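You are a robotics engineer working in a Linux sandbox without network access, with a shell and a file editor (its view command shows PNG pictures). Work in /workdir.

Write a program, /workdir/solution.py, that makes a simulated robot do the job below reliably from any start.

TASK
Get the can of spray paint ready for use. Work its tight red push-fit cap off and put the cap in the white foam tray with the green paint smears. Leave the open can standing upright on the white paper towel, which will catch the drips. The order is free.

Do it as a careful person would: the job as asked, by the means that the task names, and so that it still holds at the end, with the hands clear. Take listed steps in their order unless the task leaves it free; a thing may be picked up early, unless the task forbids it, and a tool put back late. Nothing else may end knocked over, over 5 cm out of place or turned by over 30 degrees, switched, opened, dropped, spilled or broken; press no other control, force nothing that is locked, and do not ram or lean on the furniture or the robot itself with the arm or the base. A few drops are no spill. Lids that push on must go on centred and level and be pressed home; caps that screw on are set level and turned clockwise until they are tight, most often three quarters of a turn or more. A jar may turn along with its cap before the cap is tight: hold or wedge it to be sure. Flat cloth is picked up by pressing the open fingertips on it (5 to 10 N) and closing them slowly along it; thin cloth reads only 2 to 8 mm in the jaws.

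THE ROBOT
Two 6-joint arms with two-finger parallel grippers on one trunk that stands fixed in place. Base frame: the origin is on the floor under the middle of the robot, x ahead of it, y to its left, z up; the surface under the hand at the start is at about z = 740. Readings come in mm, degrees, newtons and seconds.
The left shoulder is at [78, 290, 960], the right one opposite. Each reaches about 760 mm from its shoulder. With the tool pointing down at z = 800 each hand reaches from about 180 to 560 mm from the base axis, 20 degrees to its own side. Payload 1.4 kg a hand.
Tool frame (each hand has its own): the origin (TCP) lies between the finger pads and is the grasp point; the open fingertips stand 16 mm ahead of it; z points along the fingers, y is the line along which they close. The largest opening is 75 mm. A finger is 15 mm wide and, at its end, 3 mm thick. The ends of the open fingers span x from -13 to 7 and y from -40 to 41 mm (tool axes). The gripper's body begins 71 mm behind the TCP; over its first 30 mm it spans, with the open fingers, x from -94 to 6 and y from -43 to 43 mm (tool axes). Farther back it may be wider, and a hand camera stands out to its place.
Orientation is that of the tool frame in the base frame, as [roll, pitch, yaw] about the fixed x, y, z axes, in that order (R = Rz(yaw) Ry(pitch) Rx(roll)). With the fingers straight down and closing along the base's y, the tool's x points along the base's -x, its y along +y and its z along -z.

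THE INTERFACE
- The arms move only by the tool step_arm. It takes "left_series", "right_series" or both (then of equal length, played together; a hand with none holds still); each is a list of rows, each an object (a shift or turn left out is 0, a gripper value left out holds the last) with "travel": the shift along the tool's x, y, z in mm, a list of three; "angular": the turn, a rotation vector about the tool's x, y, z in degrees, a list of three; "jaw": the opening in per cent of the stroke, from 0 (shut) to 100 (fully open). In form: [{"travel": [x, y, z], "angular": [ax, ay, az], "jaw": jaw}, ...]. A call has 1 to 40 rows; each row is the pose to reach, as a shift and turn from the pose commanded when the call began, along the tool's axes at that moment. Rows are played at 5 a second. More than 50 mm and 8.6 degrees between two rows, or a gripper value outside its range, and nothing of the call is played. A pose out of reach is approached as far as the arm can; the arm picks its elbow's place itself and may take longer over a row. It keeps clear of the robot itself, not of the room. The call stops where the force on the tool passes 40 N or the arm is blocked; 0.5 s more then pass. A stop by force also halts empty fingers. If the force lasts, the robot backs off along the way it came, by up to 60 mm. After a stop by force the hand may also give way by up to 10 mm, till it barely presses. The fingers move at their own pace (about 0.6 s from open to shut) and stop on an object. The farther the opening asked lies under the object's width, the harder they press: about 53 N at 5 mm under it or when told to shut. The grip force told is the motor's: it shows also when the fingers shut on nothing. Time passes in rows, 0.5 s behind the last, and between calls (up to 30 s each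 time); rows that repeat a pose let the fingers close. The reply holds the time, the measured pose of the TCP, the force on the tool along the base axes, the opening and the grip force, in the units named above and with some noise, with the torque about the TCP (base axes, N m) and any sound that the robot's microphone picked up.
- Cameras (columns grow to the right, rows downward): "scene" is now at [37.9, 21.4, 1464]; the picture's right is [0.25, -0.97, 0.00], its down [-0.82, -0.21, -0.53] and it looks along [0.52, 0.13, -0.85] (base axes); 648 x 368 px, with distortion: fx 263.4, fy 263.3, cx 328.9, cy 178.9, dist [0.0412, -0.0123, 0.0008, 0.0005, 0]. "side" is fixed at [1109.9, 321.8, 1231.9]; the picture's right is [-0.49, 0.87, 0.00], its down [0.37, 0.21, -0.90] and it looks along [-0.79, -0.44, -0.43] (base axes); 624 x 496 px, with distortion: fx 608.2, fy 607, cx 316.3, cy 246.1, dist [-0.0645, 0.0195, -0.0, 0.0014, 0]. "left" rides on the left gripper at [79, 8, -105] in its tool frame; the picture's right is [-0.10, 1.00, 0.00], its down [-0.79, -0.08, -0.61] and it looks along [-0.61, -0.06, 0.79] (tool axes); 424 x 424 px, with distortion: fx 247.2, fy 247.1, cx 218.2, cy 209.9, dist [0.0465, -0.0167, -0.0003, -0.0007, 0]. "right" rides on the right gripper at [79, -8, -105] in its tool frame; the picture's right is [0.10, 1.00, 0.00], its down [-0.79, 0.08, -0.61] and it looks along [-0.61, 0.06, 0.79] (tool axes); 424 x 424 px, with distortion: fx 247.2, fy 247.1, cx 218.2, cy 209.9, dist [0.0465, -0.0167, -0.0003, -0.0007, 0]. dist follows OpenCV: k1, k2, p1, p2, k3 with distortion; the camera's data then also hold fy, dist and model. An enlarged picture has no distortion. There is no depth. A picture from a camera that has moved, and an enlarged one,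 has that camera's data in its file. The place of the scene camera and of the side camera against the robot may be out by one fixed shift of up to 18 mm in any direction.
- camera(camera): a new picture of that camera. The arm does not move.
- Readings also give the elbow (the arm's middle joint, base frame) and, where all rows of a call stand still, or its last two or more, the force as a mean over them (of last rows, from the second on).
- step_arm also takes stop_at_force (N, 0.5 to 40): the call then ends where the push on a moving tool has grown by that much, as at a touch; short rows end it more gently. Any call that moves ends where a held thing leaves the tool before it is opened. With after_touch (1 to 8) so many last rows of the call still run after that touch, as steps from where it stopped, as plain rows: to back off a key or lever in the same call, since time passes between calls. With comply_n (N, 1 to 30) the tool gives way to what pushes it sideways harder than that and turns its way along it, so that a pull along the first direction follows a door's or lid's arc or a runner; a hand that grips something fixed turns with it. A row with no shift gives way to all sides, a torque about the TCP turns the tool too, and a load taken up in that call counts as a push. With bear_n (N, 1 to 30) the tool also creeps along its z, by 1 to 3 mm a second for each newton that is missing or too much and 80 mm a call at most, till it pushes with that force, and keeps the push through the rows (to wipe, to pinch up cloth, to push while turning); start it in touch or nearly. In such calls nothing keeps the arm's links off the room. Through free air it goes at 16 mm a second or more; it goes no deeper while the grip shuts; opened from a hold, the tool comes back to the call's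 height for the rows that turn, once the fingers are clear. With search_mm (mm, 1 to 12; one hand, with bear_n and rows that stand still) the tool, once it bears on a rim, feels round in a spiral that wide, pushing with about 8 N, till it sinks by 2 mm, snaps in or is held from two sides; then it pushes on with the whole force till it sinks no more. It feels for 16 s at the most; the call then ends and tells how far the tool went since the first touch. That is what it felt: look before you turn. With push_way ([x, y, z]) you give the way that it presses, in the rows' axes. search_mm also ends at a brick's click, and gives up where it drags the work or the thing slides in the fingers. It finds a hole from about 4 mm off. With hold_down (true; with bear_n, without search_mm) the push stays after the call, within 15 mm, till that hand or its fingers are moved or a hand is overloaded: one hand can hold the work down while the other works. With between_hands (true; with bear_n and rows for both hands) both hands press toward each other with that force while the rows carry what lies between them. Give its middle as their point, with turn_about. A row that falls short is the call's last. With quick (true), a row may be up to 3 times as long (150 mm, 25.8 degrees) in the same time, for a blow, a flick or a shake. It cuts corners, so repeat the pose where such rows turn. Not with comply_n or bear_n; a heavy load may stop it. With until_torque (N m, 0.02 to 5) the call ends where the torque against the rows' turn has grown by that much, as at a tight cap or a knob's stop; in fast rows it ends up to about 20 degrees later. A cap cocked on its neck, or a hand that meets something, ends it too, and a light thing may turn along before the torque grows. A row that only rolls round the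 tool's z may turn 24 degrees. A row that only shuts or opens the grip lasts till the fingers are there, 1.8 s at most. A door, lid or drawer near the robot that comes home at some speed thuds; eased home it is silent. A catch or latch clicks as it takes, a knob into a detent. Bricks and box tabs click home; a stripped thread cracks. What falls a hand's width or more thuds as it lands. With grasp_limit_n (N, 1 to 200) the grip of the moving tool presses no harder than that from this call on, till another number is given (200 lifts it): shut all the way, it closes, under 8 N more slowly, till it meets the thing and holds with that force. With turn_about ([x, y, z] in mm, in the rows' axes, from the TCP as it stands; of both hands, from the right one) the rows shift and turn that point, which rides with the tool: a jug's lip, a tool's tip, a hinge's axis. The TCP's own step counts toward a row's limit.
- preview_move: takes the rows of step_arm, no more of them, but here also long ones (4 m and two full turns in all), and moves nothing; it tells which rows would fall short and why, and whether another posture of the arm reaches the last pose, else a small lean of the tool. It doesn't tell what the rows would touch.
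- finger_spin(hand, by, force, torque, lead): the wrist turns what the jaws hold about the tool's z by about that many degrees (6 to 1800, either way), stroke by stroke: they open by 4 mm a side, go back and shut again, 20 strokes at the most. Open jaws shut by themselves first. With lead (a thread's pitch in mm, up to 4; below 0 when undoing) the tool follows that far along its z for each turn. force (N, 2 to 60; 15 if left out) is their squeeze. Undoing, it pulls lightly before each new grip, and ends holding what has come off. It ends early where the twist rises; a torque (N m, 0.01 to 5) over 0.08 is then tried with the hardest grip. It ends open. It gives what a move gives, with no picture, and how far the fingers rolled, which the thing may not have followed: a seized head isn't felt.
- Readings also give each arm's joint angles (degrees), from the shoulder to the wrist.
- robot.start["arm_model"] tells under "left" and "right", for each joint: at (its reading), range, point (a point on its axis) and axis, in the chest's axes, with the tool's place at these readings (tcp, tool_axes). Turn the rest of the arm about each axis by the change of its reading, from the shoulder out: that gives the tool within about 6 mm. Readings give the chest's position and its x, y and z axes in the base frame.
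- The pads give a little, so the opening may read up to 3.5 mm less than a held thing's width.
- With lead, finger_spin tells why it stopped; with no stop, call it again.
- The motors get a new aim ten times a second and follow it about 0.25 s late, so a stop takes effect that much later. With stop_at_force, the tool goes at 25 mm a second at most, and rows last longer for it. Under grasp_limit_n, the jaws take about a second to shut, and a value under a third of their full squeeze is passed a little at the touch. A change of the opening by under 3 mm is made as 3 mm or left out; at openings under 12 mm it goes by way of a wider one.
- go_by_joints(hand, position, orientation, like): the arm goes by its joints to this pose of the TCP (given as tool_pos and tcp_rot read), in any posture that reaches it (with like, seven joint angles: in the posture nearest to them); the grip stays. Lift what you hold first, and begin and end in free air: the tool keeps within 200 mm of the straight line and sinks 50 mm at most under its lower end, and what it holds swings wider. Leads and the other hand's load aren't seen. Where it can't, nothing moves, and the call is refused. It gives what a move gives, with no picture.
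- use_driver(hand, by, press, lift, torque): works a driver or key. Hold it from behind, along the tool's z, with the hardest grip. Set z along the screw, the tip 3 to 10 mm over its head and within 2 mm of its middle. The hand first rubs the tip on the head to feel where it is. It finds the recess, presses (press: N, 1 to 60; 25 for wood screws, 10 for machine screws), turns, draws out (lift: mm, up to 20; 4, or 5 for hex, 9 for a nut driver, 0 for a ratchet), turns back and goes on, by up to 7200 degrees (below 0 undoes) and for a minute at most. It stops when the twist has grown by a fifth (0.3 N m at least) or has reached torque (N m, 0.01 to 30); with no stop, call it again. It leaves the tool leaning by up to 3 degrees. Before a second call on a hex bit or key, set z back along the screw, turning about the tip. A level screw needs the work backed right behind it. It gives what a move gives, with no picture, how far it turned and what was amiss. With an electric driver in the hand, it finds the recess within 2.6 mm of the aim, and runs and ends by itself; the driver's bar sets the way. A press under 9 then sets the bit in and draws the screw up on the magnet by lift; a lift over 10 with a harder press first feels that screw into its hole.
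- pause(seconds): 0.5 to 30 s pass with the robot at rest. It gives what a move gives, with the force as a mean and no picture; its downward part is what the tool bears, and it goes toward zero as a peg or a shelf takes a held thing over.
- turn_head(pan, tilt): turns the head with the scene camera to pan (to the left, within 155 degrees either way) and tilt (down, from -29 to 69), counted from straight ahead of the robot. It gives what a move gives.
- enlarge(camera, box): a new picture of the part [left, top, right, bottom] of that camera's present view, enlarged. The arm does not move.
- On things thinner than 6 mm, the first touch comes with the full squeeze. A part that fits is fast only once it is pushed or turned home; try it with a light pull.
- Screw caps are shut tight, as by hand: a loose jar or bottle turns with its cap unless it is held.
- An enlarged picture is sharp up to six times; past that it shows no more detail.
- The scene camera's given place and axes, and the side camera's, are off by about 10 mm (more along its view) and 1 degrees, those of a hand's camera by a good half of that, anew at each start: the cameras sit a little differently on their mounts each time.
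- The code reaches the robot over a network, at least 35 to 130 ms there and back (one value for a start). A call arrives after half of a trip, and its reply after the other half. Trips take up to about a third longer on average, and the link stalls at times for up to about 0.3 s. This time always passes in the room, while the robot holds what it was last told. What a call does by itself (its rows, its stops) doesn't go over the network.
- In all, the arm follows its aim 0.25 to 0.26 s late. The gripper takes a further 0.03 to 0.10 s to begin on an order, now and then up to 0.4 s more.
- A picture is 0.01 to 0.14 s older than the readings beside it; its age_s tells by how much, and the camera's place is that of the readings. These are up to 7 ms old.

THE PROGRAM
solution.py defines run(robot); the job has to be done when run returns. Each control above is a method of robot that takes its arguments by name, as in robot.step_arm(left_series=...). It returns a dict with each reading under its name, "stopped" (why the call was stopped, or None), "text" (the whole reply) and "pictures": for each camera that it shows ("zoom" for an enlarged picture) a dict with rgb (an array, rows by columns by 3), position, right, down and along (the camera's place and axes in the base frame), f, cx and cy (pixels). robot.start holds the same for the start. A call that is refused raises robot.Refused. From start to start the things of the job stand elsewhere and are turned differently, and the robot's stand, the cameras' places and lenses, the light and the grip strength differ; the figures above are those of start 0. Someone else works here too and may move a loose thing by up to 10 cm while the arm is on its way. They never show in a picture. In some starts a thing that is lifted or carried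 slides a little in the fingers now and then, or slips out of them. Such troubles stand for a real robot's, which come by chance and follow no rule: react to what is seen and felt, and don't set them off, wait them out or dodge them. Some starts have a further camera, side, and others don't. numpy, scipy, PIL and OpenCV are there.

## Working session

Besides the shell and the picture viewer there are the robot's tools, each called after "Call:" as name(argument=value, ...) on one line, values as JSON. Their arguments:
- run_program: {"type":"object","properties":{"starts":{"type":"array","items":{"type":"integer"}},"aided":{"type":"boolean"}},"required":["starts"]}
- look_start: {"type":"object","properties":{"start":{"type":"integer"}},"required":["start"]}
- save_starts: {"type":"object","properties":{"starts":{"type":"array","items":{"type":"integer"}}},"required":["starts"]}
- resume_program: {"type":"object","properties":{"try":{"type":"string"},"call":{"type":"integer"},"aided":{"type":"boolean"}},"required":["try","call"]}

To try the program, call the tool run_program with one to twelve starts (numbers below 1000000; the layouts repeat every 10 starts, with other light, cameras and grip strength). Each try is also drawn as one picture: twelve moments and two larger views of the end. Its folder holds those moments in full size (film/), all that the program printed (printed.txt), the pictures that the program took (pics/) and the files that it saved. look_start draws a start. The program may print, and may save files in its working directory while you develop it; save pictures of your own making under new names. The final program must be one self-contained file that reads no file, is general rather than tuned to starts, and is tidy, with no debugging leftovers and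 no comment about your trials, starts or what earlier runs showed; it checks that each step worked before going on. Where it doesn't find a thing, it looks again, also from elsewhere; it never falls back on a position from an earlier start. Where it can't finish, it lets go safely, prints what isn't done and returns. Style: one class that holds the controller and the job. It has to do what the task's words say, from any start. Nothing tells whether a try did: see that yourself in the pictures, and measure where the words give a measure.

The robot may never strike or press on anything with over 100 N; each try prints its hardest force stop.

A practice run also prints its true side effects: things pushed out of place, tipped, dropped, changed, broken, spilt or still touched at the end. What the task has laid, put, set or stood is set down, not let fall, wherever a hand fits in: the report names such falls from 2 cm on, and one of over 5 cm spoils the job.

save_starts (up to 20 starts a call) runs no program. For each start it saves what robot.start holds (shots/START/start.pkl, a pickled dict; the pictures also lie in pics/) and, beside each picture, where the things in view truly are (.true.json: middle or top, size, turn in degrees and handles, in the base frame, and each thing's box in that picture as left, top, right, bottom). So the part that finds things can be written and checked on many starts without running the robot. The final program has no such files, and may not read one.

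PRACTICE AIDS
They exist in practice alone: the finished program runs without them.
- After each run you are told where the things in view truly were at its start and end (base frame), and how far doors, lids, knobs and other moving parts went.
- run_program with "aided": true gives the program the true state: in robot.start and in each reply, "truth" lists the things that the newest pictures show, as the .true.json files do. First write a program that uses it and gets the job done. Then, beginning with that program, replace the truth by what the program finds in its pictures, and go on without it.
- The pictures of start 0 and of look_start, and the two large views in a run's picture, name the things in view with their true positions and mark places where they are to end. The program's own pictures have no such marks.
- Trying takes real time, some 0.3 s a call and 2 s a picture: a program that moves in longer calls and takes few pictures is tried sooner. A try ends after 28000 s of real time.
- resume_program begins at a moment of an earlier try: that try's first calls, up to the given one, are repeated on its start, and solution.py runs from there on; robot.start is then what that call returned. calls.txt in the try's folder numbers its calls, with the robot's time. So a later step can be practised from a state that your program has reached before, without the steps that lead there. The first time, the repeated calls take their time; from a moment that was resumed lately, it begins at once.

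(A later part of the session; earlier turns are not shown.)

Call:
run_program(starts=[10,12,13,14,15,16,17,18], aided=true)

```text
start 10: the program ran to its end; ended at 121 s after 84 calls; force stops 0; side effects: spray can is still touched; picture: runs/013_start10/film.png
truly, at the start (base frame, mm): spray can middle [713.0, 68.0, 830.0], turned 30.0 degrees; white foam tray middle [387.0, -101.0, 751.0], turned -127.0 degrees; stained paper towel middle [729.0, -88.0, 742.0], its own corners [[756.0, 15.0, 741.0], [625.0, -101.0, 741.0], [704.0, -191.0, 741.0], [835.0, -75.0, 741.0]], 100% lying open; mint spare pickup middle [511.0, -242.0, 749.0], turned -141.0 degrees; black spare pickup middle [494.0, -330.0, 749.0], turned -159.0 degrees
truly, at the end (base frame, mm): spray can middle [695.0, 63.0, 832.0], turned 31.0 degrees; white foam tray middle [380.0, -105.0, 751.0], turned -129.0 degrees; stained paper towel middle [729.0, -88.0, 742.0], its own corners [[756.0, 15.0, 741.0], [625.0, -101.0, 741.0], [704.0, -191.0, 741.0], [835.0, -75.0, 741.0]], 100% lying open; lid middle [701.0, 66.0, 915.0], turned 31.0 degrees; small fluted tube cap middle [830.0, 48.0, 763.0], turned 36.0 degrees; large ribbed tube cap middle [824.0, 1.0, 759.0], turned 35.0 degrees; turquoise paint tube middle [842.0, 29.0, 747.0], turned -131.0 degrees; light copper paint tube middle [867.0, -3.0, 771.0], turned 36.0 degrees; mars black paint tube middle [867.0, 54.0, 756.0], turned -140.0 degrees; small smooth tube cap middle [875.0, 89.0, 755.0], turned 44.0 degrees; leaf green paint tube middle [878.0, -77.0, 751.0], turned 35.0 degrees; sap green paint tube middle [911.0, 52.0, 748.0], turned 44.0 degrees; big black-capped titanium white paint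 tube middle [936.0, -18.0, 765.0], turned -142.0 degrees; pine green paint tube middle [937.0, -78.0, 748.0], turned 36.0 degrees; green guitar body middle [938.0, 233.0, 763.0], turned -135.0 degrees; black ribbed tube cap middle [985.0, -81.0, 762.0], turned -142.0 degrees
truly, parts that move: temperature dial turns from 0 (shut) to 270 (open) degrees: 135 at the start, 135 to 135 on the way, 135 at the end; tester power button slides from 0 (shut) to 2 (open) mm: -0 at the start, -0 to -0 on the way, -0 at the end; soldering station power button slides from 0 (shut) to 2 (open) mm: -0 at the start, -0 to -0 on the way, -0 at the end
the right hand was stopped: stopped in row 3 (right hand): the arm was blocked; the commanded pose is now the measured one
the right hand was stopped: stopped in row 4 (right hand): the arm was blocked; the commanded pose is now the measured one
the right hand was stopped: stopped in row 4 (right hand): the arm was blocked; the commanded pose is now the measured one

start 12: the program ran to its end; ended at 168 s after 107 calls; force stops 0; side effects: none; picture: runs/013_start12/film.png
truly, at the start (base frame, mm): spray can middle [516.0, 10.0, 830.0], turned -175.0 degrees; white foam tray middle [342.0, -161.0, 751.0], turned 42.0 degrees; stained paper towel middle [659.0, -88.0, 742.0], its own corners [[685.0, 15.0, 741.0], [554.0, -101.0, 741.0], [634.0, -191.0, 741.0], [764.0, -75.0, 741.0]], 100% lying open; lid middle [516.0, 10.0, 913.0], turned -175.0 degrees; mint spare pickup middle [440.0, -242.0, 749.0], turned -141.0 degrees; black spare pickup middle [423.0, -330.0, 749.0], turned -159.0 degrees; cream spare pickup middle [514.0, -239.0, 749.0], turned -118.0 degrees; soldering iron lead middle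 [302.0, -465.0, 748.0]; coil tester middle [560.0, -376.0, 758.0], turned -135.0 degrees; temperature dial middle [450.0, -492.0, 777.0], turned to 135.0 degrees (shut 0.0, open 270.0); tester power button middle [552.0, -421.0, 776.0], slid to -0.0 (shut 0.0, open 2.0); soldering station power button middle [417.0, -534.0, 804.0], slid to -0.0 (shut 0.0, open 2.0)
truly, at the end (base frame, mm): spray can middle [653.0, -87.0, 830.0], turned 117.0 degrees; white foam tray middle [344.0, -165.0, 751.0], turned 42.0 degrees; stained paper towel middle [658.0, -87.0, 741.0], its own corners [[684.0, 16.0, 741.0], [553.0, -100.0, 746.0], [633.0, -191.0, 741.0], [764.0, -75.0, 741.0]], 100% lying open; soldering station power button middle [417.0, -534.0, 804.0], slid to -0.0 (shut 0.0, open 2.0); soldering iron lead middle [302.0, -465.0, 748.0]; temperature dial middle [450.0, -492.0, 777.0], turned to 135.0 degrees (shut 0.0, open 270.0); black spare pickup middle [423.0, -330.0, 749.0], turned -159.0 degrees; soldering iron middle [354.0, -651.0, 778.0], turned -135.0 degrees; soldering station middle [484.0, -554.0, 789.0], turned -135.0 degrees; potentiometer in its wooden jig middle [198.0, -650.0, 755.0], turned -149.0 degrees; mint spare pickup middle [440.0, -242.0, 749.0], turned -141.0 degrees; tester power button middle [552.0, -421.0, 776.0], slid to -0.0 (shut 0.0, open 2.0); lid middle [353.0, -166.0, 770.0], turned -140.0 degrees; soldering iron stand middle [359.0, -656.0, 768.0], turned -135.0 degrees; coil tester middle [560.0, -376.0, 758.0], turned -135.0 degrees; cream spare pickup middle [514.0, -239.0, 749.0], turned -118.0 degrees
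truly, parts that move: temperature dial turns from 0 (shut) to 270 (open) degrees: 135 at the start, 135 to 135 on the way, 135 at the end; tester power button slides from 0 (shut) to 2 (open) mm: -0 at the start, -0 to -0 on the way, -0 at the end; soldering station power button slides from 0 (shut) to 2 (open) mm: -0 at the start, -0 to -0 on the way, -0 at the end
can't find the can
can't find the can
can't find the can

start 13: the program ran to its end; ended at 122 s after 83 calls; force stops 0; side effects: foam tray was pushed out of place; spray can is still touched; picture: runs/013_start13/film.png
truly, at the start (base frame, mm): spray can middle [501.0, 233.0, 830.0], turned 48.0 degrees; white foam tray middle [330.0, -3.0, 751.0], turned -122.0 degrees; stained paper towel middle [659.0, -17.0, 742.0], its own corners [[685.0, 85.0, 741.0], [554.0, -31.0, 741.0], [633.0, -120.0, 741.0], [764.0, -5.0, 741.0]], 100% lying open; black spare pickup middle [423.0, -259.0, 749.0], turned -159.0 degrees; temperature dial middle [450.0, -421.0, 777.0], turned to 135.0 degrees (shut 0.0, open 270.0); soldering station power button middle [417.0, -463.0, 804.0], slid to -0.0 (shut 0.0, open 2.0); mint spare pickup middle [440.0, -171.0, 749.0], turned -141.0 degrees; soldering iron lead middle [302.0, -395.0, 748.0]; tester power button middle [552.0, -350.0, 776.0], slid to -0.0 (shut 0.0, open 2.0); coil tester middle [560.0, -305.0, 758.0], turned -135.0 degrees; cream spare pickup middle [514.0, -168.0, 749.0], turned -118.0 degrees; lid middle [501.0, 233.0, 913.0], turned 48.0 degrees; soldering station middle [484.0, -484.0, 789.0], turned -135.0 degrees; 9 V cell middle [608.0, -354.0, 773.0], turned -135.0 degrees; soldering iron middle [354.0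, -581.0, 778.0], turned -135.0 degrees; soldering iron stand middle [359.0, -585.0, 768.0], turned -135.0 degrees
truly, at the end (base frame, mm): spray can middle [484.0, 219.0, 832.0], turned 50.0 degrees; white foam tray middle [293.0, -58.0, 751.0], turned -122.0 degrees; stained paper towel middle [659.0, -17.0, 742.0], its own corners [[685.0, 85.0, 741.0], [554.0, -31.0, 741.0], [633.0, -120.0, 741.0], [764.0, -5.0, 741.0]], 100% lying open; lid middle [488.0, 225.0, 915.0], turned 50.0 degrees; small fluted tube cap middle [760.0, 119.0, 763.0], turned 35.0 degrees; large ribbed tube cap middle [753.0, 71.0, 759.0], turned 35.0 degrees; small smooth tube cap middle [804.0, 160.0, 755.0], turned 44.0 degrees; turquoise paint tube middle [771.0, 99.0, 747.0], turned -131.0 degrees; mars black paint tube middle [796.0, 125.0, 757.0], turned -140.0 degrees; light copper paint tube middle [797.0, 67.0, 771.0], turned 35.0 degrees; sap green paint tube middle [840.0, 123.0, 748.0], turned 44.0 degrees; leaf green paint tube middle [808.0, -7.0, 751.0], turned 35.0 degrees; green guitar body middle [867.0, 304.0, 763.0], turned -135.0 degrees; cream spare pickup middle [514.0, -168.0, 749.0], turned -118.0 degrees; mint spare pickup middle [440.0, -171.0, 749.0], turned -141.0 degrees; big black-capped titanium white paint tube middle [865.0, 52.0, 765.0], turned -141.0 degrees
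truly, parts that move: temperature dial turns from 0 (shut) to 270 (open) degrees: 135 at the start, 135 to 135 on the way, 135 at the end; soldering station power button slides from 0 (shut) to 2 (open) mm: -0 at the start, -0 to -0 on the way, -0 at the end; tester power button slides from 0 (shut) to 2 (open) mm: -0 at the start, -0 to -0 on the way, -0 at the end
the right hand was stopped: stopped in row 4 (right hand): the arm was blocked; the commanded pose is now the measured one
the right hand was stopped: stopped in row 4 (right hand): the arm was blocked; the commanded pose is now the measured one
the right hand was stopped: stopped in row 4 (right hand): the arm was blocked; the commanded pose is now the measured one

start 14: the program ran to its end; ended at 219 s after 143 calls; force stops 0; side effects: none; picture: runs/013_start14/film.png
truly, at the start (base frame, mm): spray can middle [600.0, 28.0, 830.0], turned 40.0 degrees; white foam tray middle [313.0, -161.0, 751.0], turned -144.0 degrees; stained paper towel middle [694.0, -123.0, 742.0], its own corners [[721.0, -21.0, 741.0], [589.0, -137.0, 741.0], [669.0, -226.0, 741.0], [800.0, -111.0, 741.0]], 100% lying open; lid middle [600.0, 28.0, 913.0], turned 40.0 degrees; mint spare pickup middle [475.0, -277.0, 749.0], turned -141.0 degrees; black spare pickup middle [459.0, -365.0, 749.0], turned -159.0 degrees; cream spare pickup middle [549.0, -274.0, 749.0], turned -118.0 degrees
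truly, at the end (base frame, mm): spray can middle [694.0, -116.0, 830.0], turned -27.0 degrees; white foam tray middle [317.0, -170.0, 751.0], turned -144.0 degrees; stained paper towel middle [694.0, -123.0, 741.0], its own corners [[719.0, -20.0, 741.0], [589.0, -136.0, 746.0], [669.0, -227.0, 741.0], [800.0, -110.0, 741.0]], 100% lying open; soldering iron lead middle [338.0, -501.0, 748.0]; soldering station power button middle [452.0, -569.0, 804.0], slid to -0.0 (shut 0.0, open 2.0); temperature dial middle [485.0, -528.0, 777.0], turned to 135.0 degrees (shut 0.0, open 270.0); black spare pickup middle [459.0, -365.0, 749.0], turned -159.0 degrees; soldering iron middle [390.0, -687.0, 778.0], turned -135.0 degrees; soldering station middle [519.0, -590.0, 789.0], turned -135.0 degrees; potentiometer in its wooden jig middle [233.0, -686.0, 755.0], turned -149.0 degrees; lid middle [320.0, -162.0, 770.0], turned 73.0 degrees; mint spare pickup middle [475.0, -277.0, 749.0], turned -141.0 degrees; soldering iron stand middle [394.0, -691.0, 768.0], turned -135.0 degrees; tester power button middle [588.0, -456.0, 776.0], slid to -0.0 (shut 0.0, open 2.0); coil tester middle [595.0, -411.0, 758.0], turned -135.0 degrees; cream spare pickup middle [549.0, -274.0, 749.0], turned -118.0 degrees
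truly, parts that move: tester power button slides from 0 (shut) to 2 (open) mm: -0 at the start, -0 to -0 on the way, -0 at the end; soldering station power button slides from 0 (shut) to 2 (open) mm: -0 at the start, -0 to -0 on the way, -0 at the end; temperature dial turns from 0 (shut) to 270 (open) degrees: 135 at the start, 135 to 135 on the way, 135 at the end
can't find the can
can't find the can
can't find the can

start 15: the program ran to its end; ended at 142 s after 98 calls; force stops 0; side effects: spray can is still touched; picture: runs/013_start15/film.png
truly, at the start (base frame, mm): spray can middle [600.0, 175.0, 830.0], turned -92.0 degrees; white foam tray middle [330.0, -116.0, 751.0], turned 141.0 degrees; stained paper towel middle [659.0, -88.0, 742.0], its own corners [[685.0, 14.0, 741.0], [554.0, -101.0, 741.0], [633.0, -191.0, 741.0], [764.0, -75.0, 741.0]], 100% lying open; black spare pickup middle [423.0, -330.0, 749.0], turned -159.0 degrees; mint spare pickup middle [440.0, -242.0, 749.0], turned -141.0 degrees; cream spare pickup middle [514.0, -239.0, 749.0], turned -118.0 degrees; coil tester middle [560.0, -376.0, 758.0], turned -135.0 degrees; tester power button middle [552.0, -421.0, 776.0], slid to -0.0 (shut 0.0, open 2.0); temperature dial middle [450.0, -492.0, 777.0], turned to 135.0 degrees (shut 0.0, open 270.0); soldering iron lead middle [302.0, -465.0, 748.0]; soldering station power button middle [417.0, -534.0, 804.0], slid to -0.0 (shut 0.0, open 2.0); soldering station middle [484.0, -554.0, 789.0], turned -135.0 degrees; lid middle [600.0, 175.0, 913.0], turned -92.0 degrees; rinsing glass middle [693.0, -438.0, 786.0], turned -135.0 degrees; soldering iron middle [354.0, -651.0, 778.0], turned -135.0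 degrees; soldering iron stand middle [359.0, -656.0, 768.0], turned -135.0 degrees
truly, at the end (base frame, mm): spray can middle [580.0, 161.0, 832.0], turned -92.0 degrees; white foam tray middle [330.0, -116.0, 751.0], turned 141.0 degrees; stained paper towel middle [659.0, -88.0, 742.0], its own corners [[685.0, 14.0, 741.0], [554.0, -101.0, 741.0], [633.0, -191.0, 741.0], [764.0, -75.0, 741.0]], 100% lying open; lid middle [586.0, 166.0, 916.0], turned -92.0 degrees; small fluted tube cap middle [759.0, 48.0, 763.0], turned 35.0 degrees; large ribbed tube cap middle [753.0, 0.0, 759.0], turned 35.0 degrees; turquoise paint tube middle [771.0, 28.0, 747.0], turned -131.0 degrees; mars black paint tube middle [796.0, 54.0, 756.0], turned -140.0 degrees; light copper paint tube middle [797.0, -3.0, 771.0], turned 35.0 degrees; sap green paint tube middle [840.0, 52.0, 748.0], turned 44.0 degrees; green guitar body middle [867.0, 233.0, 763.0], turned -135.0 degrees; leaf green paint tube middle [808.0, -77.0, 751.0], turned 35.0 degrees; big black-capped titanium white paint tube middle [865.0, -18.0, 765.0], turned -142.0 degrees; pine green paint tube middle [866.0, -78.0, 748.0], turned 36.0 degrees; small smooth tube cap middle [978.0, 57.0, 755.0], turned 50.0 degrees; cream spare pickup middle [514.0, -239.0, 749.0], turned -118.0 degrees
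truly, parts that move: tester power button slides from 0 (shut) to 2 (open) mm: -0 at the start, -0 to -0 on the way, -0 at the end; temperature dial turns from 0 (shut) to 270 (open) degrees: 135 at the start, 135 to 135 on the way, 135 at the end; soldering station power button slides from 0 (shut) to 2 (open) mm: -0 at the start, -0 to -0 on the way, -0 at the end
the right hand was stopped: stopped in row 4 (right hand): the arm was blocked; the commanded pose is now the measured one
the right hand was stopped: stopped in row 4 (right hand): the arm was blocked; the commanded pose is now the measured one
the right hand was stopped: stopped in row 3 (right hand): the arm was blocked; the commanded pose is now the measured one

start 16: the program ran to its end; ended at 221 s after 145 calls; force stops 0; side effects: none; picture: runs/013_start16/film.png
truly, at the start (base frame, mm): spray can middle [434.0, 119.0, 830.0], turned -129.0 degrees; white foam tray middle [307.0, -102.0, 751.0], turned -100.0 degrees; stained paper towel middle [659.0, -88.0, 742.0], its own corners [[685.0, 14.0, 741.0], [554.0, -101.0, 741.0], [633.0, -191.0, 741.0], [764.0, -75.0, 741.0]], 100% lying open; black spare pickup middle [423.0, -330.0, 749.0], turned -159.0 degrees; mint spare pickup middle [440.0, -242.0, 749.0], turned -141.0 degrees; lid middle [434.0, 119.0, 913.0], turned -129.0 degrees; cream spare pickup middle [514.0, -239.0, 749.0], turned -118.0 degrees; coil tester middle [560.0, -376.0, 758.0], turned -135.0 degrees; temperature dial middle [450.0, -492.0, 777.0], turned to 135.0 degrees (shut 0.0, open 270.0); soldering iron lead middle [302.0, -465.0, 748.0]; soldering station power button middle [417.0, -534.0, 804.0], slid to -0.0 (shut 0.0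, open 2.0); soldering station middle [484.0, -554.0, 789.0], turned -135.0 degrees; rinsing glass middle [693.0, -438.0, 786.0], turned -135.0 degrees; tablet middle [798.0, -220.0, 780.0], turned -154.0 degrees; potentiometer in its wooden jig middle [198.0, -651.0, 755.0], turned -149.0 degrees; folded tablet cover middle [797.0, -221.0, 764.0], turned -154.0 degrees
truly, at the end (base frame, mm): spray can middle [656.0, -84.0, 830.0], turned 150.0 degrees; white foam tray middle [312.0, -110.0, 751.0], turned -100.0 degrees; stained paper towel middle [659.0, -87.0, 741.0], its own corners [[685.0, 15.0, 741.0], [553.0, -100.0, 745.0], [633.0, -190.0, 741.0], [764.0, -76.0, 741.0]], 100% lying open; soldering station power button middle [417.0, -534.0, 804.0], slid to -0.0 (shut 0.0, open 2.0); soldering iron lead middle [302.0, -465.0, 748.0]; temperature dial middle [450.0, -492.0, 777.0], turned to 135.0 degrees (shut 0.0, open 270.0); soldering iron middle [354.0, -651.0, 778.0], turned -135.0 degrees; black spare pickup middle [423.0, -330.0, 749.0], turned -159.0 degrees; soldering station middle [484.0, -554.0, 789.0], turned -135.0 degrees; potentiometer in its wooden jig middle [198.0, -651.0, 755.0], turned -149.0 degrees; soldering iron stand middle [359.0, -656.0, 768.0], turned -135.0 degrees; tester power button middle [552.0, -421.0, 776.0], slid to -0.0 (shut 0.0, open 2.0); mint spare pickup middle [440.0, -242.0, 749.0], turned -141.0 degrees; coil tester middle [560.0, -376.0, 758.0], turned -135.0 degrees; cream spare pickup middle [514.0, -239.0, 749.0], turned -118.0 degrees; lid middle [312.0, -104.0, 770.0], turned -105.0 degrees
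truly, parts that move: temperature dial turns from 0 (shut) to 270 (open) degrees: 135 at the start, 135 to 135 on the way, 135 at the end; soldering station power button slides from 0 (shut) to 2 (open) mm: -0 at the start, -0 to -0 on the way, -0 at the end; tester power button slides from 0 (shut) to 2 (open) mm: -0 at the start, -0 to -0 on the way, -0 at the end
can't find the can
can't find the can
can't find the can

start 17: the program ran to its end; ended at 214 s after 144 calls; force stops 0; side effects: none; picture: runs/013_start17/film.png
truly, at the start (base frame, mm): spray can middle [564.0, 149.0, 830.0], turned -93.0 degrees; white foam tray middle [387.0, -60.0, 751.0], turned 52.0 degrees; stained paper towel middle [765.0, -52.0, 742.0], its own corners [[791.0, 50.0, 741.0], [660.0, -66.0, 741.0], [740.0, -156.0, 741.0], [870.0, -40.0, 741.0]], 100% lying open; soldering iron lead middle [408.0, -430.0, 748.0]; black spare pickup middle [529.0, -294.0, 749.0], turned -159.0 degrees; mint spare pickup middle [546.0, -206.0, 749.0], turned -141.0 degrees; temperature dial middle [556.0, -457.0, 777.0], turned to 135.0 degrees (shut 0.0, open 270.0); soldering station power button middle [523.0, -499.0, 804.0], slid to -0.0 (shut 0.0, open 2.0); cream spare pickup middle [620.0, -204.0, 749.0], turned -118.0 degrees; coil tester middle [666.0, -341.0, 758.0], turned -135.0 degrees; tester power button middle [658.0, -385.0, 776.0], slid to -0.0 (shut 0.0, open 2.0); lid middle [564.0, 149.0, 913.0], turned -93.0 degrees; soldering station middle [590.0, -519.0, 789.0], turned -135.0 degrees; soldering iron middle [460.0, -616.0, 778.0], turned -135.0 degrees; 9 V cell middle [714.0, -389.0, 773.0], turned -135.0 degrees; soldering iron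 stand middle [465.0, -620.0, 768.0], turned -135.0 degrees
truly, at the end (base frame, mm): spray can middle [745.0, -74.0, 830.0], turned -165.0 degrees; white foam tray middle [390.0, -64.0, 751.0], turned 52.0 degrees; stained paper towel middle [766.0, -53.0, 741.0], its own corners [[791.0, 50.0, 742.0], [661.0, -67.0, 747.0], [742.0, -157.0, 741.0], [871.0, -39.0, 741.0]], 100% lying open; soldering iron lead middle [408.0, -430.0, 748.0]; potentiometer in its wooden jig middle [304.0, -615.0, 755.0], turned -149.0 degrees; soldering station power button middle [523.0, -499.0, 804.0], slid to -0.0 (shut 0.0, open 2.0); soldering iron middle [460.0, -616.0, 778.0], turned -135.0 degrees; bottle cap middle [286.0, -732.0, 803.0], turned -110.0 degrees; temperature dial middle [556.0, -457.0, 777.0], turned to 135.0 degrees (shut 0.0, open 270.0); soldering iron stand middle [465.0, -620.0, 768.0], turned -135.0 degrees; green paint dropper bottle middle [286.0, -732.0, 774.0], turned -110.0 degrees; black spare pickup middle [529.0, -294.0, 749.0], turned -159.0 degrees; soldering station middle [590.0, -519.0, 789.0], turned -135.0 degrees; paint sample board middle [141.0, -686.0, 746.0], turned -126.0 degrees; reel of solder middle [420.0, -722.0, 760.0], turned -124.0 degrees; solder reel stand middle [435.0, -732.0, 761.0], turned -124.0 degrees
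truly, parts that move: temperature dial turns from 0 (shut) to 270 (open) degrees: 135 at the start, 135 to 135 on the way, 135 at the end; soldering station power button slides from 0 (shut) to 2 (open) mm: -0 at the start, -0 to -0 on the way, -0 at the end; tester power button slides from 0 (shut) to 2 (open) mm: -0 at the start, -0 to -0 on the way, -0 at the end
can't find the can
can't find the can
can't find the can

start 18: the program ran to its end; ended at 116 s after 83 calls; force stops 0; side effects: foam tray was pushed out of place; spray can is still touched; picture: runs/013_start18/film.png
truly, at the start (base frame, mm): spray can middle [607.0, 23.0, 830.0], turned -113.0 degrees; white foam tray middle [344.0, -103.0, 751.0], turned 55.0 degrees; stained paper towel middle [694.0, -123.0, 742.0], its own corners [[721.0, -21.0, 741.0], [589.0, -137.0, 741.0], [669.0, -226.0, 741.0], [800.0, -111.0, 741.0]], 100% lying open; lid middle [607.0, 23.0, 913.0], turned -113.0 degrees; mint spare pickup middle [475.0, -277.0, 749.0], turned -141.0 degrees; black spare pickup middle [459.0, -365.0, 749.0], turned -159.0 degrees; cream spare pickup middle [549.0, -274.0, 749.0], turned -118.0 degrees
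truly, at the end (base frame, mm): spray can middle [581.0, 7.0, 832.0], turned -111.0 degrees; white foam tray middle [267.0, -134.0, 751.0], turned 46.0 degrees; stained paper towel middle [694.0, -123.0, 742.0], its own corners [[721.0, -21.0, 741.0], [589.0, -137.0, 741.0], [669.0, -226.0, 741.0], [800.0, -111.0, 741.0]], 100% lying open; lid middle [589.0, 11.0, 916.0], turned -111.0 degrees; small fluted tube cap middle [795.0, 13.0, 763.0], turned 35.0 degrees; large ribbed tube cap middle [789.0, -35.0, 759.0], turned 35.0 degrees; turquoise paint tube middle [806.0, -7.0, 747.0], turned -131.0 degrees; light copper paint tube middle [832.0, -38.0, 771.0], turned 35.0 degrees; mars black paint tube middle [831.0, 18.0, 756.0], turned -140.0 degrees; small smooth tube cap middle [840.0, 53.0, 755.0], turned 44.0 degrees; leaf green paint tube middle [843.0, -113.0, 751.0], turned 35.0 degrees; sap green paint tube middle [875.0, 17.0, 748.0], turned 44.0 degrees; cream spare pickup middle [549.0, -274.0, 749.0], turned -118.0 degrees; small fluted tube cap middle [868.0, -68.0, 754.0], turned 36.0 degrees; mint spare pickup middle [475.0, -277.0, 749.0], turned -141.0 degrees; pine green paint tube middle [901.0, -114.0, 748.0], turned 36.0 degrees
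truly, parts that move: tester power button slides from 0 (shut) to 2 (open) mm: -0 at the start, -0 to -0 on the way, -0 at the end; soldering station power button slides from 0 (shut) to 2 (open) mm: -0 at the start, -0 to -0 on the way, -0 at the end; temperature dial turns from 0 (shut) to 270 (open) degrees: 135 at the start, 135 to 135 on the way, 135 at the end
the right hand was stopped: stopped in row 3 (right hand): the arm was blocked; the commanded pose is now the measured one
the right hand was stopped: stopped in row 3 (right hand): the arm was blocked; the commanded pose is now the measured one
the right hand was stopped: stopped in row 3 (right hand): the arm was blocked; the commanded pose is now the measured one
```

```bash
cd /workdir && cat src/0head.py src/1motion.py
```

```text
"""Uncap a can of spray paint: the cap goes in the foam tray, the can on the paper towel."""
import cv2
import numpy as np
from scipy.optimize import least_squares
from scipy.spatial.transform import Rotation

UP = np.array([0.0, 0.0, 1.0])
TABLE = 740.0
BASE = {"left": np.array([60.0, 300.0, TABLE]), "right": np.array([60.0, -300.0, TABLE])}
SIDE = {"left": 1, "right": -1}

# The can, in mm above its foot.
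RADIUS, SEAM, CAP_TOP, CAP_ROUND, CAP_TAPER = 32.9, 146.5, 199.0, 4.5, 0.6
CAP_HEIGHT = 51.0
TRAY, TRAY_RIM, TOWEL = np.array([192.0, 132.0]), 22.0, np.array([172.0, 122.0])

# The table's map: x and y of each cell.
CELL = 3.0
MAP = np.stack(np.meshgrid(np.arange(130, 1000, CELL), np.arange(-480, 480, CELL), indexing="ij"), -1)

# Straight edges of the right hand's shut fingers that its camera sees against the room (tool frame),
# the finger that each belongs to, and the side of it that faces the room. The left hand is a mirror image.
FINGER_EDGES = np.array([[[7.1, -2.3, 17.4], [7.1, -7.4, -11.6]], [[7.3, -6.9, -11.6], [7.2, -21.8, -47.0]],
                         [[-2.1, 0.1, 16.8], [-39.4, -1.7, -25.0]], [[6.9, 2.3, 14.6], [6.8, 6.9, -10.4]],
                         [[6.9, 6.3, -10.8], [7.0, 23.8, -52.3]], [[-4.3, -0.7, 14.5], [-41.5, 1.3, -26.3]]])
FINGER_SIDE = np.array([-1, -1, -1, 1, 1, 1])
FINGER_FACE = np.array([1, 1, -1, -1, -1, 1])


def unit(v):
    return v / np.linalg.norm(v, axis=-1, keepdims=True)


def turn(vector):
    """Rotation matrix of a rotation vector in degrees."""
    return Rotation.from_rotvec(vector, degrees=True).as_matrix()


def heading(azimuth):
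    return np.array([np.cos(np.radians(azimuth)), np.sin(np.radians(azimuth)), 0.0])


def tool_axes(azimuth, pitch, up=UP):
    """Tool axes for fingers that point along azimuth, pitch degrees down, and close at right angles to up."""
    y = unit(np.cross(up, heading(azimuth)))
    z = np.cos(np.radians(pitch)) * np.cross(y, up) - np.sin(np.radians(pitch)) * up
    return np.column_stack([np.cross(y, z), y, z])


def soft(miss):
    """A residual whose square grows only slowly for outliers."""
    return np.sign(miss) * np.sqrt(np.log1p(np.square(miss)))


def grid(*ranges):
    """All combinations of values from -limit to limit, for each (limit, step)."""
    axes = [step * np.arange(-(limit // step), limit // step + 1) for limit, step in ranges]
    return np.stack(np.meshgrid(*axes, indexing="ij"), -1).reshape(-1, len(axes))


def sample(image, uv):
    """Bilinear samples of a grey or colour image."""
    flat = uv.reshape(-1, 2)
    padded = np.zeros((len(flat) // 1000 + 1, 1000, 2), np.float32)
    padded.reshape(-1, 2)[:len(flat)] = flat
    values = cv2.remap(image, padded, None, cv2.INTER_LINEAR, borderMode=cv2.BORDER_REPLICATE)
    return values.reshape(-1, *image.shape[2:])[:len(flat)].reshape(uv.shape[:-1] + image.shape[2:])


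def azimuth_of(v):
    return np.degrees(np.arctan2(v[1], v[0]))


def apart(a, b):
    """Distance on the table's plane."""
    return np.linalg.norm(np.asarray(a)[..., :2] - np.asarray(b)[..., :2], axis=-1)


class Setback(Exception):
    """A step did not work out; the job goes on from a fresh look."""


class SprayCanJob:
    def __init__(self, robot):
        self.robot = robot
        self.now = robot.start
        self.mount = {"left": np.zeros(6), "right": np.zeros(6)}
        self.load = {"left": None, "right": None}
        self.bias = {}
        self.grip = {}
        self.low = set()
        self.parked = set()
        self.seen = {}

    # ---------------------------------------------------------------- readings and moves

    def call(self, control, **arguments):
        reply = getattr(self.robot, control)(**arguments)
        if "left_tool_pos" in reply:
            self.now = reply
        return reply

    def pose(self, hand):
        axes = Rotation.from_euler("xyz", self.now[hand + "_tcp_rot"], degrees=True).as_matrix()
        return np.array(self.now[hand + "_tool_pos"], float), axes

    def gap(self, hand):
        return self.now[hand + "_finger_gap"]

    def force(self, hand):
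        return np.array(self.now[hand + "_contact_force"], float)

    def from_tool(self, hand, points):
        position, axes = self.pose(hand)
        return position + np.asarray(points, float) @ axes.T

    def picture(self, camera):
        return self.call("camera", camera=camera)["pictures"][camera]

    def move(self, goals, speed=150.0, jaw=None, rest=0, **options):
        """Move hands in a straight line to {hand: (position, axes)}, easing in and out."""
        steps = {}
        for hand, (position, axes) in goals.items():
            here, own = self.pose(hand)
            steps[hand] = own.T @ (position - here), Rotation.from_matrix(own.T @ axes).as_rotvec(degrees=True)
        seconds = max(max(np.linalg.norm(shift) / speed, np.linalg.norm(spin) / min(speed / 4, 25))
                      for shift, spin in steps.values())
        count = int(np.clip(np.ceil(5 * seconds) + 1, 1, 40 - rest))
        share = np.arange(1, count + 1) / count
        share = np.r_[share - 0.6 * np.sin(2 * np.pi * share) / (2 * np.pi), np.ones(rest)]
        grip = {} if jaw is None else {"jaw": jaw}
        series = {hand + "_series": [{"travel": (s * shift).tolist(), "angular": (s * spin).tolist(), **grip}
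                                     for s in share] for hand, (shift, spin) in steps.items()}
        self.parked -= set(goals)
        return self.call("step_arm", **series, **options)

    def go(self, hand, position, axes, within=None, **options):
        """Move one hand through free air; with within, correct until it is that near."""
        for _ in range(3):
            stopped = self.move({hand: (position, axes)}, **options)["stopped"]
            self.check_load(hand)
            if stopped:
                raise Setback(f"the {hand} hand was stopped: {stopped}")
            if within is None or np.linalg.norm(self.pose(hand)[0] - position) < within:
                break

    def check_load(self, hand):
        thing = self.load[hand]
        if thing and not 45 < self.gap(hand) < 71:
            self.load[hand] = None
            raise Setback(f"the {thing} has left the {hand} hand")

    def shift(self, hand, by, **options):
        position, axes = self.pose(hand)
        self.go(hand, position + by, axes, **options)

    def set_jaw(self, hand, jaw, **options):
        return self.call("step_arm", **{hand + "_series": [{"jaw": jaw}] * 3}, **options)
```

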